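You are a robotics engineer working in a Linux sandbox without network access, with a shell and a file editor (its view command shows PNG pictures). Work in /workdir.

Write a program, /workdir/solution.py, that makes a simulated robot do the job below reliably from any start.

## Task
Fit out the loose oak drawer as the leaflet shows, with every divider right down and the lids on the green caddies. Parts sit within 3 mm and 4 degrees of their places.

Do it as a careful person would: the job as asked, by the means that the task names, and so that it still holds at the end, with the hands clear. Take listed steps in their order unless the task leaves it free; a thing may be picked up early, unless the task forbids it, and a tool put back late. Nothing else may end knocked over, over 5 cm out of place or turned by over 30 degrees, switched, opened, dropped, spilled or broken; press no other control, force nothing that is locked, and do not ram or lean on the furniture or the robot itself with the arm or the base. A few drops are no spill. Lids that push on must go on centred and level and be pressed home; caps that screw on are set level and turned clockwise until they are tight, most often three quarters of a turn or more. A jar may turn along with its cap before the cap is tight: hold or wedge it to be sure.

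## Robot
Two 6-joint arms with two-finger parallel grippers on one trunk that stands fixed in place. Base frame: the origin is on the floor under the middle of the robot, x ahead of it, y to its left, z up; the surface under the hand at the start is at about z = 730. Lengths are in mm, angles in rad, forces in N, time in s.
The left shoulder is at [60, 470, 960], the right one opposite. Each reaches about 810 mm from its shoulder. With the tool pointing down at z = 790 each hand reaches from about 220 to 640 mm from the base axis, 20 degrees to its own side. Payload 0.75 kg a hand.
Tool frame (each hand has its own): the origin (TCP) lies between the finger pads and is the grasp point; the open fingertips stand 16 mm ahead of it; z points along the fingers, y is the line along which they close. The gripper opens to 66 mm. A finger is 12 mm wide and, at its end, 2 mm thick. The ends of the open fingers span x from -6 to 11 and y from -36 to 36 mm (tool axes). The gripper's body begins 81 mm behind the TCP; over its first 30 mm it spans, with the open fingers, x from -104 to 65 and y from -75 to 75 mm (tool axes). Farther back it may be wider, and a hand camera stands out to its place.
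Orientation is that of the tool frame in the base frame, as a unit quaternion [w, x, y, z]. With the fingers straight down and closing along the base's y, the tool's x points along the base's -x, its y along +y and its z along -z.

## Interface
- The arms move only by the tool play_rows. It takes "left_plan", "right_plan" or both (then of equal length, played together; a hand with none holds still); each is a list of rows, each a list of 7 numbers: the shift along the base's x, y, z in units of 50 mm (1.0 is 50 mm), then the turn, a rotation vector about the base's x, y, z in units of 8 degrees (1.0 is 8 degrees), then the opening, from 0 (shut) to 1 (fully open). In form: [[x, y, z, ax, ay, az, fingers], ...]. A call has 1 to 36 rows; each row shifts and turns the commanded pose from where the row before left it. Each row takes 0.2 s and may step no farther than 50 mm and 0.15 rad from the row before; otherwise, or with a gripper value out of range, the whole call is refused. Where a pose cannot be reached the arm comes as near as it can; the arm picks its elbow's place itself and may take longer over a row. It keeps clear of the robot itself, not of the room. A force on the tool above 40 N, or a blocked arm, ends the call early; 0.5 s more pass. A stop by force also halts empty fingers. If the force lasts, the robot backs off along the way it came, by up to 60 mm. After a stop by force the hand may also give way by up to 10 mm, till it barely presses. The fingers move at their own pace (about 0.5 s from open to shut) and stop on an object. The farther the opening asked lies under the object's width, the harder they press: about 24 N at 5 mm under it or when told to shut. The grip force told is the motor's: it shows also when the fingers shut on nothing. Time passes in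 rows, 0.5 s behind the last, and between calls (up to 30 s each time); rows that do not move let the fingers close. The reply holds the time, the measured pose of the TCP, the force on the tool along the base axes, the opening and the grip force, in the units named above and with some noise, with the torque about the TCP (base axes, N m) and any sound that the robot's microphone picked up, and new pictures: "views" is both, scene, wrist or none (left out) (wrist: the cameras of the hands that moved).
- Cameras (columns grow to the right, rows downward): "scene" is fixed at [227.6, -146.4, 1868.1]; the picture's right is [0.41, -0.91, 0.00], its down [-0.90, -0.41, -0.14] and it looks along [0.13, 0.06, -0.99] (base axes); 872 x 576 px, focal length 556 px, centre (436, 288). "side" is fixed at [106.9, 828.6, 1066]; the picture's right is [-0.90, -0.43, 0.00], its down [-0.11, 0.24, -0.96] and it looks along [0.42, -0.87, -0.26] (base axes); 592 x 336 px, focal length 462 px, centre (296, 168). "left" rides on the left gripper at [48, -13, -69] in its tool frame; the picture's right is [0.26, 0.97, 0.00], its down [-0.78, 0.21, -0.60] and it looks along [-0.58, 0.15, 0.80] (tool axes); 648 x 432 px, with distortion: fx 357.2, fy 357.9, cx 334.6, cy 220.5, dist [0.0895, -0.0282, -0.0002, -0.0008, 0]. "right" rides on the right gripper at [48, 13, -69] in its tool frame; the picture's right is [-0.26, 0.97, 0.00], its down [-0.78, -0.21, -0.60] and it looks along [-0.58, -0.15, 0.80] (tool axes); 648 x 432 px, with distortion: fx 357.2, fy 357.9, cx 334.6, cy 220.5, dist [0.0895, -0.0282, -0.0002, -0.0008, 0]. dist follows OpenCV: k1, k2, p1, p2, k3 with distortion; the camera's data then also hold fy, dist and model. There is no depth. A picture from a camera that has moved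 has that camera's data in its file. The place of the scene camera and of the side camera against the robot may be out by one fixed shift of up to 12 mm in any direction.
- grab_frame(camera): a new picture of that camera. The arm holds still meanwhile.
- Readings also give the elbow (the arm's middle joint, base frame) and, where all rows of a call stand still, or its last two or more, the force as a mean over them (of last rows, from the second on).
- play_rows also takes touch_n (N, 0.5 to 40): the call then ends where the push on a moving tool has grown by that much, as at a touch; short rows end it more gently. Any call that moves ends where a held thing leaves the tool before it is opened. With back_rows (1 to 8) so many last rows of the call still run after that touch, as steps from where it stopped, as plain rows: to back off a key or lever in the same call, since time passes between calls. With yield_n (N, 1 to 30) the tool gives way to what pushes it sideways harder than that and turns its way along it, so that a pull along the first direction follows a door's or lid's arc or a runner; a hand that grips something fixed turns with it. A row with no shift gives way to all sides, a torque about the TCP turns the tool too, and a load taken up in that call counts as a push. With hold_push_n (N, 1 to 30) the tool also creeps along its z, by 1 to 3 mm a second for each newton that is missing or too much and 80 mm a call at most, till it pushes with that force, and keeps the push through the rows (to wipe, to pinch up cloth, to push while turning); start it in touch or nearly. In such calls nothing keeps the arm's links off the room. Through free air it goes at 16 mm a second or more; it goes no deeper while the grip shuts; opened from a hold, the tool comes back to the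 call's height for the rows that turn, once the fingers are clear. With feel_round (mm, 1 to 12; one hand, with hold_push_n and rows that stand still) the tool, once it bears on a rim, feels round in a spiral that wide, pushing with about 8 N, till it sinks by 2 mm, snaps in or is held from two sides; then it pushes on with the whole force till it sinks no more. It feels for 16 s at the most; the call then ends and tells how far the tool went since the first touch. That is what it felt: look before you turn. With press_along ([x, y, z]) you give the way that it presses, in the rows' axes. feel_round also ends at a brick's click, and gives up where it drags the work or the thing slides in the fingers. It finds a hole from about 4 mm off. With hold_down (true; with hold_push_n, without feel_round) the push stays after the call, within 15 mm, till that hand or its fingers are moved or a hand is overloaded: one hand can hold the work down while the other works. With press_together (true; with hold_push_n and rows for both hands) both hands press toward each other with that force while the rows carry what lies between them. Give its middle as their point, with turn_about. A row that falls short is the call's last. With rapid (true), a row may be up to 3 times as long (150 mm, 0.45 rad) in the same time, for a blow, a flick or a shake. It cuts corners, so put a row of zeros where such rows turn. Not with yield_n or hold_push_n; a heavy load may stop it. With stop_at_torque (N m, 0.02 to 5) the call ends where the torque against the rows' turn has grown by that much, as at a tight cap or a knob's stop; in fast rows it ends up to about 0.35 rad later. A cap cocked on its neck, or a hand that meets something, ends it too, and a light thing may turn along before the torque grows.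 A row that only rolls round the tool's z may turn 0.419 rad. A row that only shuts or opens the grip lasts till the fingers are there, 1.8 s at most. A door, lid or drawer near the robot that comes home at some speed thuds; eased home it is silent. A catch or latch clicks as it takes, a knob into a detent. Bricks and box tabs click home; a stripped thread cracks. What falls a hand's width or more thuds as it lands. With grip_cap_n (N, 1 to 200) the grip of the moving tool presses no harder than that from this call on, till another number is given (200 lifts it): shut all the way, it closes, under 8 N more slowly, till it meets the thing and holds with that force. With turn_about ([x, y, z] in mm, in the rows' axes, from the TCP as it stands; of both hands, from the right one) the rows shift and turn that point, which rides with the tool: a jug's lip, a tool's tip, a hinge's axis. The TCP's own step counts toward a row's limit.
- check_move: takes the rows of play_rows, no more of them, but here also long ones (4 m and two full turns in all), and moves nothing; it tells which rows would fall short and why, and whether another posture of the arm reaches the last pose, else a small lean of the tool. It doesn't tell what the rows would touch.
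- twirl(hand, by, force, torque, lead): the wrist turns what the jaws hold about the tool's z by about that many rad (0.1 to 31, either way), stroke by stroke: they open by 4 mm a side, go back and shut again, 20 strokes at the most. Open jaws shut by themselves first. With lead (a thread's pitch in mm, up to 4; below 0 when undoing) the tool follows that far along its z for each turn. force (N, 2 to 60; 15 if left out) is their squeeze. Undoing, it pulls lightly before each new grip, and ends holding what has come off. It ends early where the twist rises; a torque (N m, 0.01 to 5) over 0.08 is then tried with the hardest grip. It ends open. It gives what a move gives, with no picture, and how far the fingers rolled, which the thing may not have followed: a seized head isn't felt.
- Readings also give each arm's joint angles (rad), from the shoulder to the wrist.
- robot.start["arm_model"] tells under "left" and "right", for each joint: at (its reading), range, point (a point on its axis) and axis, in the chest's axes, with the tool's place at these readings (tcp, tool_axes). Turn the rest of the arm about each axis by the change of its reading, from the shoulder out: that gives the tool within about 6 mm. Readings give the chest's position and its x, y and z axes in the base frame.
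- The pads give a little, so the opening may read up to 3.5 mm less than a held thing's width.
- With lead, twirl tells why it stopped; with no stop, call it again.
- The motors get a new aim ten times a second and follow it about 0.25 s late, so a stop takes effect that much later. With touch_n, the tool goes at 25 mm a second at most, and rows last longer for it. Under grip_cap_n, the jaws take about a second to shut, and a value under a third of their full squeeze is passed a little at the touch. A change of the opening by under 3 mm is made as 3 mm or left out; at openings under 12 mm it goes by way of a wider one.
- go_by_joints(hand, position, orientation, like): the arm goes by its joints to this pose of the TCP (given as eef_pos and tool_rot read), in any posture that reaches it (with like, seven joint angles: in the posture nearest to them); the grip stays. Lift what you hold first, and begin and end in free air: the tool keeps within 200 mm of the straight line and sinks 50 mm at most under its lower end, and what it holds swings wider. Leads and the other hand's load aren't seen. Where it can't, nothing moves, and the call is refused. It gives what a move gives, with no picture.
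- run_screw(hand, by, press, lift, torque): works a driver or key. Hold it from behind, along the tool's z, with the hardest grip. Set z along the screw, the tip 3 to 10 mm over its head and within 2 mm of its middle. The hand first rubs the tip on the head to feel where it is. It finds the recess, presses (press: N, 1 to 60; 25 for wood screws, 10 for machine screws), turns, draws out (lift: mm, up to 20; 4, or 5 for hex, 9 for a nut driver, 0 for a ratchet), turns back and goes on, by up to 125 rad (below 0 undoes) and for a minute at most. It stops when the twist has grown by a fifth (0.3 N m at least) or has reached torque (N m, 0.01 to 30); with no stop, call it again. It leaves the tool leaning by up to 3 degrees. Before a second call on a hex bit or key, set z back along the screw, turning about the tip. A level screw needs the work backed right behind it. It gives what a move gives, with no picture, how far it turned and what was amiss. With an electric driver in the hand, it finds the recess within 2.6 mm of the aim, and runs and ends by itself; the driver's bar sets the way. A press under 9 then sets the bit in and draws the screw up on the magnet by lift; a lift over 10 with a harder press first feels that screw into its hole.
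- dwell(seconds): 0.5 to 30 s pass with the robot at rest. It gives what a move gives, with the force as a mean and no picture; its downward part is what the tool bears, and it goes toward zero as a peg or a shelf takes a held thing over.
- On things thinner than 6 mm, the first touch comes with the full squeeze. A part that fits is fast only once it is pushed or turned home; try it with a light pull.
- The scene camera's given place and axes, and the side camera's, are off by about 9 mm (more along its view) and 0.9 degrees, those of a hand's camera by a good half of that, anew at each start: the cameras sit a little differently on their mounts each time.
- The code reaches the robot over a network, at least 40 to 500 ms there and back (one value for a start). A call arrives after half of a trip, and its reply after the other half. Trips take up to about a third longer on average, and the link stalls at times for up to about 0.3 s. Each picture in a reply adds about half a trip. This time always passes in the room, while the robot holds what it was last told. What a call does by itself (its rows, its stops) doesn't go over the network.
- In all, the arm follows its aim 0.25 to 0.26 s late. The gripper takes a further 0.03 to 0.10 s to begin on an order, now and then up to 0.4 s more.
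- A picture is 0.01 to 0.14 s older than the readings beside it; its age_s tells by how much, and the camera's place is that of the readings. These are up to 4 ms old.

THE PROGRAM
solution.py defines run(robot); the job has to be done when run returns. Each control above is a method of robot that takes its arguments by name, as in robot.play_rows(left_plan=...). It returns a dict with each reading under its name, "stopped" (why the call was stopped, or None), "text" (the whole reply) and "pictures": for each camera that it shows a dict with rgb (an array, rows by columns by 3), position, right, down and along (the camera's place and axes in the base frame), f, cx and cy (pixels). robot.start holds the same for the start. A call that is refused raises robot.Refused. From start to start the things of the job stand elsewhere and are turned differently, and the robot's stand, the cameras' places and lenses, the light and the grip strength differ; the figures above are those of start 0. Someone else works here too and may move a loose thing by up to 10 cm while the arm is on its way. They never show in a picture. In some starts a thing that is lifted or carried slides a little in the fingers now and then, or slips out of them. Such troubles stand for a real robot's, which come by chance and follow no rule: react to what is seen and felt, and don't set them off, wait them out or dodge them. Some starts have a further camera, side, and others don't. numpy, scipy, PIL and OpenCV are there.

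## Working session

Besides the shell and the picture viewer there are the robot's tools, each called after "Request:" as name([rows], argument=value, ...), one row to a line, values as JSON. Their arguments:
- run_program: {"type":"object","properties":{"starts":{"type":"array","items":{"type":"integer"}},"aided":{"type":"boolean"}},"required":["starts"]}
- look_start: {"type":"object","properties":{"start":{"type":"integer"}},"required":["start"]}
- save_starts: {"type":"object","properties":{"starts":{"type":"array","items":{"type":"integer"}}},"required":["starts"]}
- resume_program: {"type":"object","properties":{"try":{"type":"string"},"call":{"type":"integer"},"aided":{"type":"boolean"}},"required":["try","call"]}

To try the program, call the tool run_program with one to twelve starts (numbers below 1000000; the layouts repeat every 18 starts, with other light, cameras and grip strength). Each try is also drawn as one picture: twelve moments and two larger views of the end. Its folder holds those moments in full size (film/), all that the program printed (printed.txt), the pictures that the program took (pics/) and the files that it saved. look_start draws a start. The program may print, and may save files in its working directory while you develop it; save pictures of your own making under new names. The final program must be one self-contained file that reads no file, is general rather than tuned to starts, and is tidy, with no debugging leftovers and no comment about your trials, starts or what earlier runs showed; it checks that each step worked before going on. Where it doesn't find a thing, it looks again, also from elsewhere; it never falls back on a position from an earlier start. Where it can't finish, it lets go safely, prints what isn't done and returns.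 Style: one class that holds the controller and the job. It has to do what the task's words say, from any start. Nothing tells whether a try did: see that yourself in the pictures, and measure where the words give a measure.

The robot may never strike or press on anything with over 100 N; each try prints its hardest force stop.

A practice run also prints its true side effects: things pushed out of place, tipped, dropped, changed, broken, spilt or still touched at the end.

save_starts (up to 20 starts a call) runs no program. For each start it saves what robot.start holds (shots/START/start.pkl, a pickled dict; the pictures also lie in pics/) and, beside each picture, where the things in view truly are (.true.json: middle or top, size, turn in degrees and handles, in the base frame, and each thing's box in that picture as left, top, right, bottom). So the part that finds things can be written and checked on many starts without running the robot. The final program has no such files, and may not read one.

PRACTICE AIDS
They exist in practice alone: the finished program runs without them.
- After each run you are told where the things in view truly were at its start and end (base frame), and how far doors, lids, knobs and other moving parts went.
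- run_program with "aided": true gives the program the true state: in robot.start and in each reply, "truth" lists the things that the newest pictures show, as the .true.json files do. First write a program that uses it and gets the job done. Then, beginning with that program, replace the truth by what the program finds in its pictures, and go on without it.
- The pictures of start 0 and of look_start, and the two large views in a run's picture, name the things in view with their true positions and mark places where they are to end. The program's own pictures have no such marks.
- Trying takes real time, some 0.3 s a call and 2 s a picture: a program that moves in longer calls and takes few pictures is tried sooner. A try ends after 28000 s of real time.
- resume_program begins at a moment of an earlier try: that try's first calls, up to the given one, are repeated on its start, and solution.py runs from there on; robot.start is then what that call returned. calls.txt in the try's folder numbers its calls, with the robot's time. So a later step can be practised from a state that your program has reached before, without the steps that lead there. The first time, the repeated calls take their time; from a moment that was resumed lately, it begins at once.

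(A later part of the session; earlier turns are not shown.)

```bash
cd /workdir; cat src/32_finding.py src/35_planning.py
```

```text
# ---------------------------------------------------------------- finding things anywhere

# How far the tone of each material's top and sides strays, in the units of `tone`.
TONE_SPREAD = np.array([[[0.55, 0.42, 0.8], [1.0, 0.9, 1.5]]] * 5 + [[[1.5, 2.6, 1.8]] * 2, [[2.0, 1.8, 2.6]] * 2])


def sweep(view, thing, world, mm, degrees):
    """Slides and turns a big thing over a wide range to where the picture shows its edges."""
    for count, tolerance in ((12, mm / 14), (6, 3.0)):
        steps = np.linspace(-1, 1, 2 * count + 1)
        poses = np.array([pose([x * mm, y * mm, 0]) @ thing.pose @ turn(Z, angle * degrees)
                          for x, y, angle in block(steps, steps, steps[::2])])
        samples = edge_samples(view, thing, world, 25)
        thing.pose = poses[np.concatenate([edge_support(view, thing, samples, some, tolerance)
                                           for some in np.array_split(poses, 8)]).argmax()]
        mm, degrees = mm / 8, degrees / 5


def make_evidence(view, world):
    """A coarser view that tells for each pixel how badly each surface, and how badly the known one, explains it."""
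    shrink = 2 if view.dist.any() else 1
    image = cv2.resize(view.rgb.astype(np.float32), None, fx=1 / shrink, fy=1 / shrink, interpolation=cv2.INTER_AREA)
    coarse = Record(pose=view.pose, focal=view.focal / shrink, centre=(view.centre + 0.5) / shrink - 0.5, dist=view.dist,
                    free=view.free[::shrink, ::shrink] & (image.min(2) < 252))
    usual, tones = tone(np.stack([TOP_COLOUR, SIDE_COLOUR], 1)).reshape(-1, 3), tone(image / view.gain.astype(np.float32))
    coarse.costs = np.stack([np.minimum((((tones - mean) / width) ** 2).sum(2) / 2 + np.log(width).sum(), 7)
                             for mean, width in zip(usual.astype(np.float32),
                                                    TONE_SPREAD.reshape(-1, 3).astype(np.float32))], 2)
    coarse.rays = sight_lines(coarse, pixel_grid(coarse, 1))
    coarse.depth, coarse.surface = np.full(coarse.free.shape, np.inf), np.full(coarse.free.shape, 2 * UNKNOWN, np.uint8)
    explain(coarse, world)
    coarse.free &= np.isfinite(coarse.depth)
    return coarse


def explain(evidence, things):
    """Adds things to what is known in a view. Their blurred outlines tell nothing about other things."""
    depth, material, up = (values.reshape(evidence.free.shape)
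                           for values in cast(things, evidence.pose[:3, 3], evidence.rays))
    evidence.surface = np.where(depth < evidence.depth, 2 * material + (up < 0.6), evidence.surface).astype(np.uint8)
    evidence.depth = np.minimum(depth, evidence.depth)
    known = np.take_along_axis(evidence.costs, evidence.surface[..., None], 2)[..., 0]
    outline = cv2.morphologyEx(evidence.surface, cv2.MORPH_GRADIENT, np.ones((3, 3), np.uint8)) > 0
    evidence.known = np.where(outline, np.minimum(known, evidence.costs.min(2) + 1), known)


def surface_samples(shape, random, count=130):
    """Random points on a part, with their normals, their materials, and whether they lie over a hollow."""
    sizes = shape.solids[:, 1] - shape.solids[:, 0]
    areas = (sizes.prod(1, keepdims=True) / sizes).ravel()
    solid, axis = np.divmod(random.choice(len(areas), count, p=areas / areas.sum()), 3)
    share, sides = random.random((count, 3)), np.arange(count) % 2
    share[np.arange(count), axis] = sides
    points, normals = shape.solids[solid, 0] + share * sizes[solid], np.eye(3)[axis] * (2 * sides - 1)[:, None]

    def inside(boxes, depth):
        return (np.abs((points - depth * normals)[:, None] - boxes.mean(1)) <= np.ptp(boxes, axis=1) / 2).all(2)

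    bare, under = ~inside(shape.solids, -0.1).any(1), inside(shape.boxes, 0.1)
    return Record(points=points[bare], normals=normals[bare], hollow=~under.any(1)[bare],
                  materials=shape.materials[under.argmax(1)][bare], area=2 * areas.sum() / count)


def colour_support(evidences, samples, poses):
    """For each pose of a part: by how much it would explain the pictures better, and how much of it they show."""
    support, shown = np.zeros((2, len(poses)))
    for evidence in evidences:
        some = np.flatnonzero(lookup(evidence.near, project(evidence, poses[:, :3, 3])))
        points, normals = place(poses[some], samples.points), samples.normals @ poses[some, :3, :3].transpose(0, 2, 1)
        rays = evidence.pose[:3, 3] - points
        distance = np.linalg.norm(rays, axis=2)
        column, row = np.moveaxis(np.clip(np.rint(project(evidence, points)).astype(int), 0,
                                          np.array(evidence.free.shape[::-1]) - 1), 2, 0)
        weight = np.maximum((rays * normals).sum(2), 0) / distance * samples.area
        weight *= evidence.free[row, column] & (distance < evidence.depth[row, column] + 3)
        surface = 2 * samples.materials + (samples.hollow | (normals[..., 2] < 0.6))
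        support[some] += (weight * np.clip(evidence.known[row, column] - evidence.costs[row, column, surface], -5, 5)).sum(1)
        shown[some] += weight.sum(1)
    return support, shown


def ground_of(world, board):
    """A function that gives the height of the known things at points, a little inside their outlines."""
    origin, eye = board.pose[:2, 3] - [260, 660], board.pose[:3, 3] + 1e6 * Z
    spots = block(origin[0] + 2.5 * np.arange(290), origin[1] + 2.5 * np.arange(540), [BOARD_TOP])
    heights = (eye[2] - cast(world, eye, unit(spots - eye))[0] * unit(eye - spots)[:, 2]).reshape(290, 540).T
    heights = cv2.erode(np.maximum(heights, 0).astype(np.float32), np.ones((3, 3), np.uint8))
    return lambda points: lookup(heights, (points[..., :2] - origin) / 2.5)


def hunt(shape, evidences, ground, random):
    """The resting pose of a part that best explains colours which nothing known explains; None if there is none."""
    def rest(poses):
        points = place(poses, shape.outline)
        poses[:, 2, 3] += (ground(points) - points[..., 2]).max(1)
        return poses

    def turns(mm, count, tilting):
        spins = random.normal(size=(count, 3)) * np.minimum(mm / levers, 0.5)
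        return Rotation.from_rotvec(spins * (random.random((count, 1)) < tilting)).as_matrix()

    samples, sizes = surface_samples(shape, random), np.ptp(shape.solids[0], axis=0) / 2
    levers, main = np.sqrt(sizes @ sizes - sizes ** 2), 2 * shape.materials[0]
    clues = []
    for evidence in evidences:
        odd = (evidence.known - evidence.costs[..., main:main + 2].min(2) > 3) & evidence.free
        evidence.near = cv2.distanceTransform(np.uint8(~odd), cv2.DIST_L1, 3) < 150
        rays = evidence.rays[odd.ravel()]
        clues.append(np.c_[evidence.pose[:3, 3] + rays * evidence.depth[odd][:, None], rays])
    clues = np.concatenate(clues)
    clues = clues[(np.abs(ground(clues) - clues[:, 2]) < 60) & (clues[:, 5] < -0.2)]
    if len(clues) < 10:
        return None
    count = 5000
    spots, rays = np.split(random.choice(clues, count), 2, axis=1)
    angles = np.c_[random.uniform(0, 360, count), random.choice([0, 90, 180], count, p=[0.6, 0.3, 0.1])]
    poses = np.tile(np.eye(4), (count, 1, 1))
    poses[:, :3, :3] = Rotation.from_euler("ZX", angles, degrees=True).as_matrix() @ turns(22, count, 0.3)
    arms = (poses[:, :3, :3] @ random.choice(samples.points, count)[..., None])[..., 0]
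    poses[:, :3, 3] = spots - arms
    heights = rest(poses)[:, 2, 3] + arms[:, 2]
    poses[:, :3, 3] = spots + rays * ((heights - spots[:, 2]) / rays[:, 2])[:, None] - arms
    for mm, kept in ((14, 60), (9, 40), (6, 25), (4, 12), (2.5, 6), (1.5, 4), (0, 1)):
        support, shown = colour_support(evidences, samples, rest(poses))
        tilted = np.abs(poses[:, 2, :3]).max(1) < 0.99999
        order = np.argsort(0.25 * shown * tilted - support)[:kept]
        if mm:
            poses = np.resize(poses[order], (700, 4, 4))
            size = mm * random.choice([0.3, 0.6, 1], 700) * (np.arange(700) >= kept)
            yaws = Rotation.from_rotvec(np.outer(random.normal(size=700) * size / levers.max(), Z)).as_matrix()
            poses[:, :3, :3] = yaws @ poses[:, :3, :3] @ turns(size[:, None], 700, 0.3)
            shifts = random.normal(size=(700, 3, 1)) * (size[:, None] * np.sqrt(sizes / sizes.max()).clip(0.4))[..., None]
            poses[:, :3, 3] += (poses[:, :3, :3] @ shifts)[..., 0]
    found = make_thing(shape, poses[order[0]])
    found.support, found.shown = support[order[0]], shown[order[0]]
    return found


def tell_notches(views, part, world, kinds):
    """Gives a divider the kind and the way round whose notches the pictures bear out; returns by what margin."""
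    results = []
    for kind, flip in itertools.product(kinds, (np.eye(4), turn(Z, 180), turn(X, 180), turn(Y, 180))):
        if flip[0, 0] > 0 or len(SHAPES[kind].symmetries) == 1:
            variant = make_thing(SHAPES[kind], part.pose @ flip)
            score = 0.0
            for view in views:
                samples = edge_samples(view, variant, [variant] + [thing for thing in world if thing is not part], 3)
                if len(samples.points):
                    score += edge_support(view, variant, samples, variant.pose[None], 0.8)[0]
            results.append((score, variant))
    results.sort(key=lambda result: -result[0])
    part.shape, part.kind, part.pose = results[0][1].shape, results[0][1].kind, results[0][1].pose
    return results[0][0] - results[1][0]


# ---------------------------------------------------------------- grasps and routes

HAND_OVER_COST, SLIDE_COST, WALL_COST = 2.5, 2.5, 0.3
NEAREST_DRAWER = 385.0   # any nearer to the trunk, and no hand could take the drawer by its wall


def grasps_on(shape):
    """The ways to pinch a part: the tool's pose in the part's frame, the width between the pads and a cost."""
    is_divider, is_lid = shape.kind.endswith("divider"), shape.kind == "lid"
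    holds = [(shape.solids[0], np.eye(4), 18 if is_divider else 12, 4.0 * is_lid)]
    if shape.kind == "short divider":
        holds += [(shape.solids[0], np.eye(4), 12, 0.5), (shape.solids[0], np.eye(4), 8, 3)]
    if is_lid:
        holds += [(shape.solids[-1], turn(Z, angle), 13, angle / 150) for angle in (0, 45)]
    if shape.kind.endswith("caddy"):
        holds += [(corners((-27, 27, 22, 27, -29, 29)), turn(Z, angle), 18, WALL_COST) for angle in (0, 90, 180, 270)]
    grasps, itself = [], [obstacle(shape.boxes, np.eye(4))]
    for (box, twist, depth, base_cost), (across, down, along), sign in itertools.product(
            holds, itertools.permutations(np.eye(3)), (-1, 1)):
        width, height, length = (box[1] - box[0]) @ np.c_[across, down, along]
        from_top = not is_divider and (box != shape.solids[0]).any()
        if width > (20 if from_top else 56) or (sign * down[2] >= 0 and (from_top or is_lid and width < 20)):
            continue
        room = int(length / 2 - 14) if length > 60 else 0
        if depth < 18 and is_divider and width > 10:
            continue
        depth = min(depth, height + 3 if is_lid and height < 6 else height - 1.5)
        for shift, lean, side in itertools.product(np.linspace(-room, room, 1 + 4 * (room > 0) + 2 * (room // 55)),
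                                                   (0, -12, 12, -24, 24, -34, 34, -45, 45), (-1, 1)):
            sine, cosine = np.sin(np.radians(lean)), np.cos(np.radians(lean))
            approach = sign * down * cosine + along * sine
            pad = box.mean(0) + along * shift + sign * down * (depth - height / 2 - 4 * cosine - 5 * abs(sine))
            axes = np.c_[np.cross(side * across, approach), side * across, approach]
            tool = twist @ pose(pad - (TIP - 4) * approach - 2 * axes[:, 0], axes)
            patch = pad + block((-6, 0, 6), (-1, 1), [0]) @ [along, across * (width / 2 - 1), down]
            on_wood = ((patch[:, None] >= shape.boxes[:, 0]) & (patch[:, None] <= shape.boxes[:, 1])).all(2).any(1)
            if (on_wood.all() or not is_divider) and clearance(place(tool, PALM_POINTS), itself) > 7 and (
                    clearance(place(tool, hand_points(width + 2)), itself) > 0.5 or is_lid and twist[0, 1]):
                cost = base_cost + (shift / 90) ** 2 + (lean / 40) ** 2 + 1.5 * (is_divider and width > 10)
                grasps.append(Record(pose=tool, width=width, depth=depth, cost=cost,
                                     plain=lean in (0, -34, 34) and cost < 3.2 and depth > 11.5 + is_divider))
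    return grasps


def stance_cost(arm, tool, opening, obstacles):
    """What it costs to have the hand there, coming from behind it or from above."""
    cost = strain(arm, tool)
    if cost == np.inf or tool[2, 2] > -0.6 or strain(arm, pose(20 * Z) @ tool) == np.inf:
        return np.inf
    room = clearance(place(tool, hand_points(opening)), obstacles, 6)
    if room < 0.8:
        return np.inf
    behind = np.r_[place(tool, PALM_POINTS), place(tool @ pose(-30 * Z), hand_points(opening))]
    room_behind = clearance(behind, obstacles, 15)
    return np.inf if room_behind < 4 else cost + (1 - room / 6) ** 2 + 2 * (1 - room_behind / 15) ** 2


def askew(part, grasp, roll, yaw):
    """A grasp on a divider's faces with the hand turned off them, so that the closing fingers right the part.
    Gives the tool's pose in the part's frame and the room that the part takes between the pads."""
    mouth = pose((TIP - grasp.depth) * Z)
    tool = grasp.pose @ mouth @ turn(X, roll) @ turn(Z, yaw) @ inverse(mouth)
    points = place(inverse(tool), part.shape.skin)
    across = points[(np.abs(points[:, 0] - 2) < 7 + 0.45 * (TIP - points[:, 2])) & (points[:, 2] < TIP + 2), 1]
    return tool @ pose(Y * (across.min() + across.max()) / 2), np.ptp(across)


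def ways_to_pick(arms, part, grasps, obstacles, rough=False):
    """For each hand and grasp that can take the part: the cost, the tool's pose on the part and the opening."""
    ways = {}
    for arm, (index, grasp) in itertools.product(arms.values(), enumerate(grasps)):
        nominal = part.pose @ grasp.pose
        if nominal[2, 2] > -0.2 or np.linalg.norm(span(arm, nominal)) > LONGEST + 140 * rough:
            continue
        skews = itertools.product((0, -14, 14, -26, 26, -36, 36, -45, 45), (0, -20, 20, -40, 40))
        best = Record(cost=np.inf)
        for roll, yaw in skews if rough and grasp.width < 10 else [(0, 0)]:
            extra = grasp.cost / 2 + bool(roll or yaw) * (1.5 + (roll / 25) ** 2 + (yaw / 25) ** 2)
            if extra > best.cost or np.linalg.norm(span(arm, nominal @ turn(X, roll) @ turn(Z, yaw))) > LONGEST + 10:
                continue
            tool, width = askew(part, grasp, roll, yaw) if roll or yaw else (grasp.pose, grasp.width)
            for spare, risk in ((22, 0), (9, 0.7)):
                opening = min(width + spare, FULL_OPENING)
                cost = stance_cost(arm, part.pose @ tool, opening, obstacles) + extra + risk
                if cost < best.cost:
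                    best = ways[arm.hand, index] = Record(cost=cost, tool=tool, opening=opening)
    return ways


def ways_to_put(arms, grasps, targets, obstacles):
    """For each hand and grasp that can bring the part to one of the target poses: the cost and that target."""
    ways = {}
    for arm, (index, grasp), target in itertools.product(arms.values(), enumerate(grasps), targets):
        cost = stance_cost(arm, target.pose @ grasp.pose, grasp.width + 8, obstacles) + grasp.cost
        if cost < ways.get((arm.hand, index), Record(cost=np.inf)).cost:
            ways[arm.hand, index] = Record(cost=cost, target=target)
    return ways


def fit_together(given, taken):
    """Whether two hands have room to hold a part by these two grasps at once."""
    if given.pose[:3, 2] @ taken.pose[:3, 2] > 0.75 and np.linalg.norm(given.pose[:3, 3] - taken.pose[:3, 3]) < 70:
        return False
    return clearance(place(taken.pose, hand_points(taken.width + 16)), [hand_obstacle(given.pose, given.width + 16)], 9) == 9


def meeting(giver, given, taker, taken):
    """The pose in which a part can pass from one grasp to another, or None."""
    wrists = {arm.hand: place(grasp, -HAND * Z) for arm, grasp in ((giver, given), (taker, taken))}
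    left = unit(wrists["left"] - wrists["right"])
    up = -given[:3, 2] - taken[:3, 2] + 0.05 * given[:3, 0]
    up = unit(up - left * (left @ up))
    level = inverse(pose((given[:3, 3] + taken[:3, 3]) / 2, np.c_[np.cross(left, up), left, up]))
    best, least = None, np.inf
    for ahead, yaw, pitch in itertools.product((330, 390), (0, -25, 25), (0, -25)):
        where = pose([ahead, 0, BOARD_TOP + 215]) @ turn(Z, yaw) @ turn(Y, pitch) @ level
        cost = (abs(yaw) + abs(pitch)) / 100
        for (arm, grasp), back in itertools.product(((giver, given), (taker, taken)), (0, 55)):
            cost += strain(arm, where @ grasp @ pose(-back * Z)) if cost < least else 0
        if cost < least:
            best, least = where, cost
    return best


def find_route(arms, grasps, starts, ends):
    """The cheapest series of holds (hand, grasp) that leads from a start to an end by hand-overs, and its cost."""
    def rest(hold):
        return ends[hold].cost if hold in ends else HAND_OVER_COST + cheapest[hold[0]]

    cheapest = {hand: min([way.cost + HAND_OVER_COST * (hold[0] == hand) for hold, way in ends.items()] + [np.inf])
                for hand in arms}
    queue = sorted((way.cost + rest(hold), way.cost, (hold,)) for hold, way in starts.items())
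    reached, tries = set(), 0
    while queue and ends and tries < 8000:
        total, cost, route = heapq.heappop(queue)
        hand, index = route[-1]
        if route[-1] in reached:
            continue
        if len(route) > 1:
            tries += 1
            giver, given, taken = arms[route[-2][0]], grasps[route[-2][1]], grasps[index]
            if not fit_together(given, taken) or meeting(giver, given.pose, arms[hand], taken.pose) is None:
                continue
        if route[-1] in ends:
            return route, total
        reached.add(route[-1])
        for hold in itertools.product([OTHER[hand]], range(len(grasps))):
            if hold in ends or grasps[hold[1]].plain and len(route) < 3:
                onward = cost + HAND_OVER_COST + (0 if hold in ends else grasps[hold[1]].cost / 2)
                heapq.heappush(queue, (onward + rest(hold), onward, route + (hold,)))
    return None, np.inf
```

```bash
cd /workdir; sed -n 1,300p src/50_job.py
```

```text
# ---------------------------------------------------------------- the controller and the job

class Trouble(Exception):
    """A step did not go as planned; the things have to be looked for anew."""


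class DrawerFitter:
    """Moves the two arms, keeps a model of the bench from the pictures, and fits out the drawer."""

    def __init__(self, robot):
        self.robot, self.reply = robot, robot.start
        self.arms = {}
        for hand in SIDE:
            lens = make_view(robot.start["pictures"][hand])
            self.arms[hand] = make_arm(hand, self.reading(hand), inverse(self.reading(hand)) @ lens.pose)
            self.arms[hand].lens = lens
        self.scene = self.board = self.drawer = self.home = None
        self.parts = []
        self.grasps = {kind: grasps_on(SHAPES[kind]) for kind in {kind for step in STEPS for kind, _ in step}}

    # ------------------------------------------------------------ moving

    def reading(self, hand):
        w, *xyz = self.reply[hand + "_tool_rot"]
        return pose(self.reply[hand + "_eef_pos"], Rotation.from_quat([*xyz, w]).as_matrix())

    def sense(self, reply):
        self.reply = reply
        for arm in self.arms.values():
            arm.joints = joints_for(arm.hand, self.reading(arm.hand))
            if arm.held:
                arm.held.pose = self.tool(arm) @ arm.grip

    def tool(self, arm):
        return tool_at(arm, arm.joints)

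    def width(self, arm):
        return self.reply[arm.hand + "_gripper_width"]

    def play(self, arm, rows):
        for first in range(0, len(rows), 36):
            plan = [[*map(float, row), arm.opening / FULL_OPENING] for row in rows[first:first + 36]]
            self.sense(self.robot.play_rows(**{arm.hand + "_plan": plan}))
            short = np.linalg.norm(offset(self.tool(arm), tool_at(arm, arm.goal))[:3]) > 15
            if self.reply["stopped"] or short and "out of reach" in self.reply["text"]:
                arm.goal, arm.aim = arm.joints, arm.joints + arm.sag
                arm.lag_doubt[:, 0, 0] += 0.01 ** 2
                raise Trouble(f"the {arm.hand} arm was stopped: {self.reply['stopped'] or 'out of reach'}")

    def drive(self, arm, path, pace=40.0, pushing=False, free=True):
        """Leads the joints through a list of readings, at so many mm a row, allowing for their friction.

        While `pushing`, the path goes on from the last goal, so that the push is kept. Where a `free` move ends
        tells more about the friction."""
        begin = arm.joints
        at = arm.goal if pushing else begin
        lag, legs, course = arm.aim - at, [], np.zeros(6)
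        for joints in path:
            moving = np.abs(joints - at) > 0.0008
            course = np.where(moving, np.sign(joints - at), course)
            needed = np.where(moving, arm.sag + arm.play * course, np.clip(lag, arm.sag - arm.play, arm.sag + arm.play))
            legs += [(at + needed, max(pace, 30))] * bool(np.abs(needed - lag).max() > 0.004) + [(joints + needed, pace)]
            at, lag = joints, needed
        commands = [links(arm.hand, arm.aim)[-1]]
        for aim, speed in legs:
            trace = [links(arm.hand, joints)[-1] for joints in np.linspace(arm.aim, aim, 5)]
            steps = np.array([offset(b, a) for a, b in zip(trace, trace[1:])])
            size = 4 * max(np.linalg.norm(steps[:, :3], axis=1).max(), 330 * np.linalg.norm(steps[:, 3:], axis=1).max())
            commands += [links(arm.hand, joints)[-1] for joints in np.linspace(arm.aim, aim, int(size / speed) + 2)[1:]]
            arm.aim = aim
        arm.goal = at
        self.play(arm, [offset(b, a) / np.repeat([50, np.radians(8)], 3) for a, b in zip(commands, commands[1:])])
        if free and not pushing:
            self.learn_lag(arm, course, arm.joints - begin)

    def learn_lag(self, arm, course, travelled):
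        """Updates each joint's sag and play from where a free move has ended."""
        arm.lag_doubt += np.diag([0.03, 0.003]) ** 2 * np.linalg.norm(travelled) + np.diag([5e-4, 2e-4]) ** 2
        for joint in np.flatnonzero(course):
            factors = np.array([1, course[joint]])
            surprise = (arm.aim - arm.joints - arm.sag - arm.play * course)[joint]
            if abs(travelled[joint]) > 0.001 or surprise * course[joint] > 0:
                doubt = arm.lag_doubt[joint]
                gain = doubt @ factors / (factors @ doubt @ factors + 0.002 ** 2)
                arm.sag[joint] += gain[0] * surprise
                arm.play[joint] = np.clip(arm.play[joint] + gain[1] * surprise, 0.001, 0.045)
                doubt -= np.outer(gain, factors @ doubt)

    def line(self, arm, start, end, pitch=25.0):
        """The readings along a straight move of the tool."""
        step = offset(end, start)
        count = int(max(np.linalg.norm(step[:3]), 200 * np.linalg.norm(step[3:])) / pitch) + 1
        return [readings_for(arm, moved(start, step * k / count)) for k in range(1, count + 1)]

    def move(self, arm, tool, pace=15.0, free=True):
        self.drive(arm, self.line(arm, self.tool(arm), tool), pace, free=free)

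    def settle(self, arm, tool, tolerance=1.0, lever=60.0, tries=4):
        """Moves to a pose until points `lever` mm from the tool are within the tolerance."""
        for _ in range(tries):
            error = offset(tool, self.tool(arm))
            if max(np.linalg.norm(error[:3]), lever * np.linalg.norm(error[3:])) < tolerance:
                return
            self.move(arm, tool)

    def fingers(self, arm, opening):
        arm.opening = min(opening, FULL_OPENING)
        self.play(arm, [np.zeros(6)] * 2)

    def surroundings(self, *but):
        """The known things, except some."""
        fixed = [TRUNK, make_thing(TABLE, self.board.pose), make_thing(BACKDROP, self.board.pose), self.board]
        return [thing for thing in fixed + [self.drawer] + self.parts if not any(thing is other for other in but)]

    def other_arm(self, arm):
        """The other arm as obstacles."""
        other = self.arms[OTHER[arm.hand]]
        tool = self.tool(other)
        return [hand_obstacle(tool, self.width(other)), obstacle(FOREARM_BOX[None], forearm_frame(other, tool))]

    def body_points(self, arm, opening):
        points = hand_points(opening)
        return np.r_[points, place(arm.grip, arm.held.shape.outline)] if arm.held else points

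    def way_to(self, arm, end, opening):
        """A path of readings to a pose, over the things and past the other arm, and how tight it is (0 to 1)."""
        start, points = self.tool(arm), self.body_points(arm, opening)
        obstacles = self.surroundings(arm.held) + self.other_arm(arm)
        ends = [(tool[:3, 3], clearance(place(tool, points), obstacles)) for tool in (start, end)]
        best, least = None, np.inf
        for aside, back, height in itertools.product((0, 110), (0, 80), (0, 110, 150, 200, 260, 340)):
            stops = [start, *[raised(tool @ pose(-back * Z), BOARD_TOP + height) for tool in (start, end)], end]
            first, last = (readings_for(arm, pose(-SIDE[arm.hand] * aside * Y) @ stop) for stop in stops[1:3])
            rise, fall = self.line(arm, *stops[:2]), [readings_for(arm, stops[2])] + self.line(arm, *stops[2:])
            path, tightness = rise + [first, last] + fall, 0
            for joints in [joints for a, b in zip(path, path[1:])
                           for joints in np.linspace(a, b, int(np.abs(b - a).max() / 0.06) + 2)[1:]]:
                tool = tool_at(arm, joints)
                wanted = min(25, *[0.8 * room + 0.15 * np.linalg.norm(tool[:3, 3] - spot) for spot, room in ends])
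                tightness = max(tightness, (wanted - clearance(place(tool, points), obstacles, wanted)) / (wanted + 2))
                if tightness >= least:
                    break
            if tightness < least:
                best, least = path, tightness
            if least < 0.1:
                break
        return best, least

    def travel(self, arm, tool, opening=None):
        """Takes the hand through free air to a pose; an idle other arm makes room for it."""
        opening = arm.opening if opening is None else opening
        widest, other = max(opening, self.width(arm)), self.arms[OTHER[arm.hand]]
        path, tightness = self.way_to(arm, tool, widest)
        room = clearance(place(tool, self.body_points(arm, widest)), self.other_arm(arm), 60)
        if (tightness > 0.3 or room < 60) and not other.held and not self.is_parked(other):
            self.park(other)
            path, tightness = self.way_to(arm, tool, widest)
        if tightness > 0.8:
            raise Trouble(f"the {arm.hand} hand has no clear way")
        arm.opening = opening
        self.drive(arm, path, 32 if arm.held else 42)

    def parking(self, arm):
        return pose([230, -600 * SIDE[arm.hand], 1040]) @ turn(Z, -40 * SIDE[arm.hand]) @ DOWN

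    def is_parked(self, arm):
        return np.linalg.norm(offset(self.tool(arm), self.parking(arm))[:3]) < 60

    def park(self, arm):
        """Takes an arm out to its side, where it hides nothing from the scene camera."""
        if self.is_parked(arm):
            return
        if self.board is None:
            above = raised(self.tool(arm), 1020)
            self.drive(arm, self.line(arm, self.tool(arm), above) + [readings_for(arm, self.parking(arm))])
        else:
            self.drive(arm, self.way_to(arm, self.parking(arm), max(arm.opening, self.width(arm)))[0])

    # ------------------------------------------------------------ looking

    def mask_arms(self, view, own=None):
        """Takes the robot's arms out of a view's free pixels."""
        for arm in self.arms.values():
            hulls = arm_hulls(arm, self.tool(arm), self.width(arm))
            cover(view, hulls[:2] if arm is own else hulls, 5 if arm.looks > 3 else 16)

    def hand_views(self, arms):
        """New views of these arms' cameras, placed by what is known of the arms' errors."""
        plans = {arm.hand + "_plan": [[0.0] * 6 + [arm.opening / FULL_OPENING]] for arm in arms}
        self.sense(self.robot.play_rows(**plans, views="wrist"))
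        views = []
        for arm in arms:
            view = make_view(self.reply["pictures"][arm.hand])
            view.arm, view.levers = arm, sensitivity(arm)
            view.pose = view.expected = camera_at(arm, self.tool(arm))
            view.doubt = view.levers @ arm.error_doubt @ view.levers.T + spread(0.7, 0.13)
            self.mask_arms(view, arm)
            views.append(view)
        return views

    def calibrate(self, view):
        """Corrects an arm's errors by where its camera has turned out to be."""
        arm = view.arm
        gain = arm.error_doubt @ view.levers.T @ np.linalg.inv(view.doubt)
        change = gain @ offset(view.pose, view.expected)
        arm.errors = arm.errors + change
        arm.error_doubt += np.diag((0.08 * change) ** 2) - gain @ (view.doubt - view.covariance) @ gain.T
        arm.error_doubt[:9, :9] += np.diag([0.0004] * 6 + [0.15] * 3) ** 2
        arm.looks += 1

    def look(self, arms, doubts=()):
        """Takes pictures with hand cameras and fits the cameras, the drawer and the things in doubt to them."""
        views = self.hand_views(arms)
        world = self.surroundings()
        if not any(thing is self.drawer for thing, _ in doubts):
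            doubts = [(self.drawer, resting(1.2, 0.35)), *doubts]
        things = [thing for thing, _ in doubts]
        before = [thing.pose for thing in things]
        unsure = max(np.degrees(np.sqrt(view.doubt[3:, 3:].trace())) for view in views)
        for view in views:
            if unsure > 1.5:
                aim(view, world, min(8.0, 2.5 * unsure))
            balance(view, world)
        fit(views, [self.board] + things, world, [*doubts, *((view, view.doubt) for view in views)],
            (16, 12, 9, 7) * bool(unsure > 0.6) + (6, 4, 3, 2, 1.5, 1.5), things if unsure < 0.6 else ())
        for view in views:
            if view.agree > 0.65 and view.seen > 60:
                self.calibrate(view)
        for thing, old in zip(things, before):
            if thing.agree < 0.5:
                thing.pose = old
        self.drawer.pose = on_board(self.drawer.pose)
        for part in things:
            if part is not self.drawer and part.seat is not None:
                part.seat = inverse(self.drawer.pose) @ part.pose
        self.carry_fitted()
        return views

    def carry_fitted(self):
        """Lets the parts in the drawer follow it."""
        for part in self.parts:
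            if part.seat is not None:
                part.pose = self.drawer.pose @ part.seat

    def lens(self, arm):
        """The hand's camera as a view in tool axes, without the fingers and the picture's margin."""
        lens = Record(**{**vars(arm.lens), "pose": camera_at(arm, np.eye(4)), "free": arm.lens.free.copy()})
        cover(lens, arm_hulls(arm, np.eye(4), FULL_OPENING)[:2], 12)
        lens.free[:15] = lens.free[-15:] = lens.free[:, :15] = lens.free[:, -15:] = False
        return lens

    def viewpoints(self, arm, points, distances=(190, 250, 320), yaws=range(0, 360, 20), leans=(0, -17, 17),
                   room=25.0, also=()):
        """For each attitude of the hand, the pose from which its camera shows the points best: worth and pose."""
        lens, body = self.lens(arm), hand_points(FULL_OPENING)
        ahead = [lens.pose[:3, 3] + distance * sight_lines(lens, np.array([lens.centre[0], row]))
                 for distance in distances for row in (95, 190)]
        obstacles = self.surroundings() + self.other_arm(arm) + list(also)
        solid, found = [thing for thing in obstacles if thing.shape is not BACKDROP], []
        for yaw, lean in itertools.product(yaws, leans):
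            options = []
            for spot in ahead:
                tool = pose(points.mean(0)) @ turn(Z, yaw) @ DOWN @ turn(Y, lean) @ pose(-spot)
                if self.awkwardness(arm, tool) < 1 and clearance(place(tool, body), obstacles, room) == room:
                    rays = place(tool, lens.pose[:3, 3]) - points
                    length = np.linalg.norm(rays, axis=1)
                    worth = np.sqrt(np.clip(rays[:, 2] / length, 0, 0.7)) * 250 / (length + 80)
                    worth *= lookup(lens.free, project(lens, place(inverse(tool), points)))
                    worth *= cast(solid, points[0] + rays[0], -unit(rays))[0] > length - 3
                    options += [(worth.mean() - self.awkwardness(arm, tool), tool)] * bool(worth.any())
            found += sorted(options, key=lambda option: option[0])[-1:]
        return sorted(found, key=lambda option: -option[0])

    def awkwardness(self, arm, tool):
        return 0.03 * strain(arm, tool) + 0.015 * np.abs(readings_for(arm, tool) - arm.joints).sum()

    def go_to_first(self, arm, options):
        """Takes the open hand to the first of these poses that it has a clear way to."""
        for _, tool in options[:6]:
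            if self.way_to(arm, tool, FULL_OPENING)[1] < 0.3 or not self.arms[OTHER[arm.hand]].held:
                self.travel(arm, tool, FULL_OPENING)
                return True
        return False

    def take_bearings(self):
        """Has each hand look at the bench from several sides, which tells the errors of its arm."""
        for arm in self.arms.values():
            side = -SIDE[arm.hand]
            for along, yaw, lean in ((110, -20, 0), (290, 50, 0), (60, -90, 10), (200, -30, -25), (270, 0, 25),
                                     (150, -140, 0)):
                points = place(self.board.pose, block((-120, 0, 120), side * (along + np.array([-90, 0, 90])), [45]))
                if self.go_to_first(arm, self.viewpoints(arm, points, (280, 360), side * (yaw + np.array([-20, 0, 20])),
                                                         [lean], 70 if arm.looks < 2 else 40)):
                    self.look([arm])
            self.park(arm)

    def check_hold(self, arm):
        """Makes sure that the hand still has its part."""
```

```bash
cd /workdir; sed -n 300,560p src/50_job.py; cat dev/wrap.py dev/x5.py
```

```text
        """Makes sure that the hand still has its part."""
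        if abs(self.width(arm) + 1.5 - arm.grasp.width) > 4.5:
            kind, arm.held = arm.held.kind, None
            raise Trouble(f"the {arm.hand} hand does not hold the {kind}")

    def doubt_in_hand(self, arm):
        """How a held part may lie off its known place between the pads."""
        doubt = spread((1.3, 0.5, 1.5), (0.6, 1.4, 1.5) if arm.held.kind == "lid" else (0.35, 1.4, 0.35))
        return carried(doubt, self.tool(arm) @ pose(10 * Z), arm.held.pose[:3, 3])

    def measure_held(self, arm, slack=0.0):
        """Looks at a held part with both cameras, and learns how it lies in the hand if that has changed."""
        part = arm.held
        self.look(list(self.arms.values()), [(part, self.doubt_in_hand(arm))])
        self.check_hold(arm)
        if np.abs(corner_shifts(part.shape, part.pose, self.tool(arm) @ arm.grip)).max() > slack:
            arm.grip = inverse(self.tool(arm)) @ part.pose

    def watch(self, arm, drop=0.0):
        """Brings the free hand to where its camera tells most about the part that this one is about to lower."""
        observer, part, tool = self.arms[OTHER[arm.hand]], arm.held, self.tool(arm)
        box, lower = part.shape.solids[0], pose(-0.3 * drop * Z)
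        lowered, hands = make_thing(part.shape, lower @ part.pose), [
            hand_obstacle(pose(-share * drop * Z) @ tool, self.width(arm) + 20) for share in (0.3, 1)]
        points = place(part.pose, block(np.linspace(*box[:, 0], 4), *box.T[1:]))
        lens, world = self.lens(observer), self.surroundings(part) + [lowered, hands[0]]
        mount, known, options = lens.pose, np.linalg.inv(4 * self.doubt_in_hand(arm)), []
        levers = np.concatenate([np.c_[np.eye(3), np.cross(np.eye(3), point - part.pose[:3, 3]).T] for point in points])
        for _, stance in self.viewpoints(observer, points, (190, 250, 320, 400), leans=(0, -17, -34, -50),
                                         room=30, also=hands):
            lens.pose = stance @ mount
            left = levers @ np.linalg.inv(known + information(lens, lowered, world)) @ levers.T
            options.append((np.log(left.trace()) / 2 + 1.5 * self.awkwardness(observer, stance), stance))
        self.go_to_first(observer, sorted(options, key=lambda option: option[0]))

    # ------------------------------------------------------------ taking and passing parts

    def approach(self, arm, thing, way, doubt):
        """Brings the hand behind its grasp on a thing, and looks at the thing from there."""
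        behind = thing.pose @ way.tool @ pose(-62 * Z)
        obstacles = self.surroundings() + self.other_arm(arm)
        openings = [opening for opening in (FULL_OPENING, 48) if opening > way.opening
                    and clearance(place(behind, hand_points(opening)), obstacles) > 10]
        self.travel(arm, behind, max(openings + [way.opening]))
        if thing is self.drawer:
            self.look([arm])
        else:
            self.look([arm], [(thing, doubt)])
        if thing.agree < 0.5:
            raise Trouble(f"the {thing.kind} is not where it was")

    def pinch(self, arm, tool, opening):
        """Moves the fingers in along their length and shuts them."""
        arm.opening = opening
        self.move(arm, tool @ pose(-40 * Z))
        self.settle(arm, tool @ pose(-26 * Z), 2.0, tries=3)
        for back in (12, 4, 0):
            self.move(arm, tool @ pose(-back * Z), 8)
        self.settle(arm, tool, 1.2, tries=2)
        self.fingers(arm, 0)

    def note_hold(self, arm, part, grasp, meant):
        """Notes how a part lies in the shut fingers, which have lined it up with their pads."""
        miss = offset(inverse(part.pose @ meant) @ self.tool(arm), np.eye(4)) * [1, 0, 1, 0, 1, 0]
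        arm.held, arm.grasp, arm.grip = part, grasp, inverse(grasp.pose @ moved(np.eye(4), miss))
        self.check_hold(arm)

    def take(self, arm, part, grasp, way):
        """Picks up a part that rests somewhere."""
        self.approach(arm, part, way, spread((1.5, 1.5, 0.3), (0.3, 0.3, 0.9)))
        self.pinch(arm, part.pose @ way.tool, way.opening)
        part.seat = None
        self.note_hold(arm, part, grasp, way.tool)
        self.move(arm, pose(40 * Z) @ self.tool(arm), 8, free=False)
        self.check_hold(arm)

    def let_go(self, arm, away):
        """Eases the push, opens the fingers as far as there is room, and draws them off by a step."""
        self.drive(arm, [arm.joints], free=False)
        others, arm.held = self.surroundings(arm.held) + self.other_arm(arm), None
        openings = [opening for opening in np.minimum(self.width(arm) + np.array([26, 20, 15]), FULL_OPENING)
                    if clearance(place(self.tool(arm), hand_points(opening)), others) > 2]
        self.fingers(arm, max(openings + [self.width(arm) + 10]))
        self.move(arm, pose(away) @ self.tool(arm), 10, free=False)

    def hand_over(self, giver, taker, grasp):
        """Passes the held part to the other hand, in the air."""
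        part = giver.held
        where = meeting(giver, inverse(giver.grip), taker, grasp.pose)
        if where is None:
            raise Trouble(f"the hands cannot meet at the {part.kind}")
        self.travel(giver, where @ inverse(giver.grip))
        self.watch(giver)
        self.measure_held(giver)
        self.move(giver, where @ inverse(giver.grip))
        opening = min(grasp.width + 18, FULL_OPENING)
        self.travel(taker, part.pose @ grasp.pose @ pose(-60 * Z), opening)
        self.check_hold(giver)
        self.pinch(taker, part.pose @ grasp.pose, opening)
        self.note_hold(taker, part, grasp, grasp.pose)
        self.let_go(giver, -60 * self.tool(giver)[:3, 2])
        self.check_hold(taker)

    # ------------------------------------------------------------ putting parts in

    def push_through(self, arm, tools, pace=5.0):
        """Leads the tool through poses that may lie beyond what it touches."""
        path, start = [], tool_at(arm, arm.goal)
        for tool in tools:
            path += self.line(arm, start, tool, 14)
            start = tool
        self.drive(arm, path, pace, pushing=True)

    def press(self, arm, newtons):
        self.drive(arm, [arm.joints + give(arm, -newtons * Z)], 7, pushing=True)

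    def misfit(self, part, seat):
        """Where the part's corners are from where they belong, in the drawer's axes."""
        return corner_shifts(part.shape, inverse(self.drawer.pose) @ part.pose, seat)

    def over(self, arm, seat, height, aside=(0, 0)):
        """The tool pose that holds the part so high over its seat."""
        return self.drawer.pose @ pose([*aside, height]) @ seat @ inverse(arm.grip)

    def sink(self, arm, seat, top, bottom, radius):
        """Lowers the held part between two heights over its seat, circling so that it finds its way in."""
        heights = np.arange(top, max(bottom, 2), -1.4) if radius else []
        tools = [self.over(arm, seat, height, radius * np.array(aside))
                 for height, aside in zip(heights, itertools.cycle(((1, 1), (-1, 1), (-1, -1), (1, -1))))]
        self.push_through(arm, tools + [self.over(arm, seat, bottom)], 7)

    def put_in(self, arm, seat):
        """Lowers the held part into its seat, under the eye of the other hand, and lets it go."""
        part = arm.held
        level, force, home = (10.0, 16.0, 3.5) if part.kind == "lid" else (RIM - FLOOR + 4, 8.0, 8.0)
        self.travel(arm, self.over(arm, seat, level + 30))
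        self.check_hold(arm)
        self.watch(arm, level + 30)
        self.measure_held(arm)
        blocked, radius, lever = True, 2.0, part.shape.bounds[1, 0]
        for _ in range(12):
            if blocked:
                self.move(arm, self.over(arm, seat, level + 5), free=False)
                self.settle(arm, self.over(arm, seat, level + 5), 2.0, lever, 1)
                self.measure_held(arm)
                self.settle(arm, self.over(arm, seat, level + 1), 1.0, lever, 3)
            goal = level - 14 if level > 14 else -3
            self.sink(arm, seat, level, goal, radius if goal > 0 or blocked else 0)
            self.measure_held(arm, 2.5)
            highest = self.misfit(part, seat)[:, 2].max()
            if goal < 0 and highest < home:
                self.press(arm, force)
                break
            blocked = highest > max(goal, 0) + 7 or goal < 0
            level, radius = (highest + 4, min(radius + 0.7, 3.5)) if blocked else (goal, radius)
        self.let_go(arm, 45 * Z)
        part.seat = seat if highest < home else inverse(self.drawer.pose) @ part.pose
        self.carry_fitted()
        self.look(list(self.arms.values()), [(part, spread(0.8, 0.6))])

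    # ------------------------------------------------------------ the drawer

    def slide_drawer(self, distance):
        """Takes the drawer by its near wall and slides it so far toward the robot."""
        shift, options = pose(-distance * X), []
        for arm, along, yaw, lean in itertools.product(self.arms.values(), (0, 58, -30), (90, -90), (0, -20, 20)):
            grasp = pose([-132, along, RIM - 12]) @ turn(Z, yaw) @ DOWN @ turn(Y, lean) @ pose((4 - TIP) * Z)
            tool = self.drawer.pose @ grasp
            cost = stance_cost(arm, tool, 34, self.surroundings()) + stance_cost(arm, shift @ tool, 34, [TRUNK])
            options.append((cost + ((along - 15) / 50) ** 2 + (lean / 30) ** 2, arm, grasp))
        cost, arm, grasp = min(options, key=lambda option: option[0])
        if cost == np.inf:
            raise Trouble("neither hand can take the drawer")
        self.approach(arm, self.drawer, Record(tool=grasp, opening=34), None)
        self.pinch(arm, self.drawer.pose @ grasp, 34)
        if not 7 < self.width(arm) < 16:
            raise Trouble("the hand has missed the drawer's wall")
        start = self.tool(arm)
        way, asked = np.sign(distance), 0.0
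        for _ in range(5):
            lacking = abs(distance) + 4 + way * offset(self.tool(arm), start)[0]
            if lacking < 8 or asked > abs(distance) + 75:
                break
            asked += min(lacking, abs(distance) + 80 - asked)
            self.push_through(arm, [pose(-way * asked * X) @ start], 10)
        self.drive(arm, [arm.joints], free=False)
        slid = pose(offset(self.tool(arm), start)[:3] * [1, 1, 0])
        self.drawer.pose = slid @ self.drawer.pose
        self.carry_fitted()
        self.fingers(arm, 34)
        self.move(arm, pose(70 * Z) @ self.tool(arm), free=False)
        rim = place(self.drawer.pose, block((-130, 130), (-140, 140), [RIM]))
        self.go_to_first(arm, self.viewpoints(arm, rim, (320, 380)))
        self.look([arm], [(self.drawer, resting(2.5, 1.2))])

    def drawn(self):
        """How far the drawer has been slid toward the robot."""
        return self.home[0, 3] - self.drawer.pose[0, 3]

    # ------------------------------------------------------------ the job

    def plan(self, kind, seat):
        """The cheapest way to fill a seat: which part, by which holds, and how far to slide the drawer first."""
        grasps, best = self.grasps[kind], Record(cost=np.inf)
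        parts = [part for part in self.parts if part.kind == kind and part.seat is None]
        fitted = [part for part in self.parts if part.seat is not None]
        for rough in (False, True):
            picks = [ways_to_pick(self.arms, part, grasps, self.surroundings(part), rough) for part in parts]
            for slide in [0] + [drawn - self.drawn() for drawn in (125, 90, 45, 0) if abs(drawn - self.drawn()) > 25]:
                drawer = pose(-slide * X) @ self.drawer.pose
                overhang = self.board.shape.bounds[0, 0] - (inverse(self.board.pose) @ drawer @ seat)[0, 3]
                extra = SLIDE_COST * bool(slide) + (self.drawn() + slide) / 150 + max(overhang, 0) / 8
                if extra > best.cost or slide > 0 and drawer[0, 3] < NEAREST_DRAWER:
                    continue
                obstacles = [make_thing(thing.shape, pose(-slide * X) @ thing.pose) for thing in [self.drawer] + fitted]
                targets = [Record(seat=seat @ twist, pose=drawer @ seat @ twist) for twist in SHAPES[kind].symmetries]
                puts = ways_to_put(self.arms, grasps, targets, obstacles + self.surroundings(self.drawer, *self.parts))
                for part, ways in zip(parts, picks):
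                    route, cost = find_route(self.arms, grasps, ways, puts)
                    if cost + extra < best.cost:
                        best = Record(cost=cost + extra, slide=slide, part=part, route=route, way=ways[route[0]],
                                      seat=puts[route[-1]].target.seat)
            if best.cost < 6:
                break
        return best

    def fill(self, kind, seat):
        """Brings a part of this kind to the seat."""
        if kind == "lid":
            caddy = min((part.seat for part in self.parts if part.kind == "green caddy" and part.seat is not None),
                        key=lambda other: np.linalg.norm(other[:3, 3] - seat[:3, 3]))
            seat = pose([*caddy[:2, 3], seat[2, 3]]) @ turn(Z, heading(caddy))
        plan = self.plan(kind, seat)
        if plan.cost == np.inf:
            raise Trouble(f"no {kind} can be reached")
        if plan.slide:
            self.slide_drawer(plan.slide)
            return self.fill(kind, seat)
        holds = [(self.arms[hand], self.grasps[kind][index]) for hand, index in plan.route]
        self.take(holds[0][0], plan.part, holds[0][1], plan.way)
        for (giver, _), (taker, grasp) in zip(holds, holds[1:]):
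            self.hand_over(giver, taker, grasp)
        self.put_in(holds[-1][0], plan.seat)


# ======================= development wrapper (not part of the final program)
import pickle as _pk, time as _tm, traceback as _tb, zlib as _zl, base64 as _b64
np.set_printoptions(linewidth=220, suppress=True, precision=1)
NAMES={'lane divider':'lane divider','one-slot divider':'one-slot divider','long walnut divider':'long divider','short walnut divider':'short divider','painted caddy':'green caddy','walnut caddy':'walnut caddy','caddy lid':'lid','loose oak drawer':'drawer','drawer kit board':'board'}
def from_truth(T):
    out=[]
    for x in T:
        if x['name'] not in NAMES: continue
        k=NAMES[x['name']]; P=pose(x['centre'])@turn(Z,x['yaw'])
        if k=='drawer': P=P@turn(Z,180)@pose([0,-23.5,-50])
        if k=='board': P=P@turn(Z,90)@pose([0,0,-2])
        if k=='lid': P=P@pose([0,0,-7.5])
        if x['tilt']>80: P=P@turn(X,90)
        t=make_thing(SHAPES[k],P); t.tilt=x['tilt']; t.seat=None; out.append(t)
    return out
def draw(view,things,world,scale=1.5,label=''):
    im=view.rgb.copy(); im[~view.free]=im[~view.free]//2+[40,0,40]
    im=cv2.resize(im,None,fx=scale,fy=scale,interpolation=cv2.INTER_CUBIC)
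    for t in things:
        s=edge_samples(view,t,world,5)
        for u in (project(view,place(t.pose,s.points))+.5)*scale-.5: cv2.circle(im,tuple((u*16).round().astype(int)),12,(0,0,255),-1,cv2.LINE_AA,4)
    cv2.putText(im,label,(4,14),0,.5,(255,255,0))
    return im
def six(v): return np.r_[v[:3],np.degrees(v[3:])].round(1)
class Spy:
    def __init__(s,robot): s.robot=robot; s.start=robot.start; s.Refused=robot.Refused; s.calls=[]; s.n=0
    def __getattr__(s,name):
        def f(**kw):
            r=getattr(s.robot,name)(**kw); s.n+=1
            q=dict(r)
            if q.get('pictures'): q['pictures']={c:{**p,'rgb':cv2.imencode('.png',np.asarray(p['rgb']))[1]} for c,p in q['pictures'].items()}
            s.calls.append((name,kw,q)); return r
        return f
class Dev(DrawerFitter):
    shots=0; quiet=False
    def note(s,*a):
        print('[%d t%.0f]'%(s.robot.n,s.reply['time']),*a,file=s.out,flush=True)
    def use_truth(s):
        T=from_truth(s.robot.start['truth'])
        s.board=[t for t in T if t.kind=='board'][0]; s.drawer=[t for t in T if t.kind=='drawer'][0]
        s.parts=[t for t in T if t.kind in s.grasps]; s.home=s.drawer.pose
    def look(s,arms,doubts=(),**kw):
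        doubts=list(doubts); old=[t.pose for t,_ in doubts]; d0=s.drawer.pose
        views=super().look(arms,doubts,**kw)
        for v in views:
            s.shots+=1
            s.note(' look#%d'%s.shots,v.arm.hand,'agree %.2f/%d'%(v.agree,v.seen),'cam',six(offset(v.pose,v.expected)),'drawer %.2f/%d'%(s.drawer.agree,s.drawer.seen),six(offset(s.drawer.pose,d0))[[0,1,5]])
            cv2.imwrite('v%03d.jpg'%s.shots,draw(v,[s.board,s.drawer]+[t for t,_ in doubts],s.surroundings(),1.5,str(s.shots))[...,::-1])
        for (t,_),o in zip(doubts,old): s.note('   ',t.kind,'%.2f/%d'%(t.agree,t.seen),'moved',six(offset(t.pose,o)),'sd',six(np.sqrt(np.diag(t.covariance))*10)/10)
        return views
    def true_misfit(s,kind,seat):
        T=from_truth(s.reply.get('truth') or []); dr=[t for t in T if t.kind=='drawer']; c=[t for t in T if t.kind==kind]
        if not dr or not c: return 'no truth'
        t=min(c,key=lambda t:np.linalg.norm(t.pose[:3,3]-(dr[0].pose@seat)[:3,3])); o=six(offset(inverse(dr[0].pose)@t.pose,seat)); n=len(t.shape.symmetries)
        return 'TRUE %s yaw %.1f tilt %.1f'%(o[:3],(o[5]+180/n)%(360/n)-180/n,t.tilt)
    def put_in(s,arm,seat,*a):
        s._seat=seat; p=arm.held; s.note('PUT',p.kind,arm.hand); r=super().put_in(arm,seat,*a)
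        s.note('DONE',p.kind,'est',six(offset(p.seat,seat)) if p.seat is not None else None,s.true_misfit(p.kind,seat)); s._seat=None; return r
    def measure_held(s,arm,*a,**k):
        r=super().measure_held(arm,*a,**k)
        if getattr(s,'_seat',None) is not None: s.note('    est',six(offset(inverse(s.drawer.pose)@arm.held.pose,s._seat)),s.true_misfit(arm.held.kind,s._seat),'grip',six(offset(arm.grip,inverse(arm.grasp.pose))))
        return r
    def sink(s,arm,seat,*a,**k):
        s.note('  sink',np.round(a,1),'from',six(offset(inverse(s.drawer.pose)@arm.held.pose,seat))); r=super().sink(arm,seat,*a,**k)
        s.note('  sunk to',six(offset(inverse(s.drawer.pose)@arm.held.pose,seat)),'cmd err',six(offset(s.tool(arm),tool_at(arm,arm.goal)))); return r
    def plan(s,kind,seat,*a):
        t=_tm.process_time(); p=super().plan(kind,seat,*a)
        s.note('PLAN',kind,seat[:2,3],'cost %.1f'%p.cost,*(('slide %.0f'%p.slide,p.route,p.part.pose[:3,3],'lean %.0f'%np.degrees(np.arccos(-(p.part.pose@p.way.tool)[2,2]))) if p.cost<np.inf else ()),'cpu %.1f'%(_tm.process_time()-t)); return p
    def note_hold(s,arm,part,grasp,meant):
        s.note('  pinch miss',six(offset(inverse(part.pose@meant)@s.tool(arm),np.eye(4))),s.width(arm)); super().note_hold(arm,part,grasp,meant)
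    def check_hold(s,arm):
        if abs(s.width(arm)+1.5-arm.grasp.width)>2: s.note('  hold',arm.hand,s.width(arm))
        super().check_hold(arm)
    def checkpoint(s,name):
        st={k:v for k,v in vars(s).items() if k in('arms','scene','board','drawer','parts','home','shots')}
        class P(_pk.Pickler):
            def persistent_id(_,o):
                for k,v in SHAPES.items():
                    if o is v: return k
                if isinstance(o,np.ndarray) and o.size>50000: return ('big',o.shape,o.dtype.str)
        with open('cp_%s_%d.pkl'%(name,s.robot.n),'wb') as f: P(f).dump(st)
    def restore(s,blob):
        import io
        class U(_pk.Unpickler):
            def persistent_load(_,k): return np.ones(k[1],k[2]) if isinstance(k,tuple) else SHAPES[k]
        st=U(io.BytesIO(_zl.decompress(_b64.b64decode(blob)))).load(); s.robot.n=CALL0
        vars(s).update(st); s.sense(s.robot.start)
def run(robot):
    spy=Spy(robot); t0=_tm.time()
    if STATE:
        class Fake:
            pass
        spy.start=dict(robot.start); spy.start['pictures']={h:dict(right=X,down=Y,along=Z,position=0*Z,rgb=np.zeros((4,4,3),np.uint8),f=1,cx=1,cy=1) for h in SIDE}
    d=Dev(spy); d.out=open('out.txt','w')
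    if STATE: d.restore(STATE)
    try: main(d)
    except Exception:
        print(_tb.format_exc()[-120:]); d.note(_tb.format_exc())
    finally:
        d.note('end, real %.0f s, cpu %.0f s'%(_tm.time()-t0,_tm.process_time())); _pk.dump((dict(robot.start),spy.calls),open('calls.pkl','wb'))
def main(d):
    if not STATE:
        d.use_truth(); d.take_bearings()
    k=0
    for step in STEPS:
        for kind,seat in step:
            k+=1
            if any(p.seat is not None and p.kind==kind and np.linalg.norm(p.seat[:3,3]-seat[:3,3])<25 for p in d.parts): continue
            d.checkpoint('s%d'%k); d.fill(kind,seat)
    if d.drawn()>25: d.slide_drawer(-d.drawn())
    for a in d.arms.values(): d.park(a)
```

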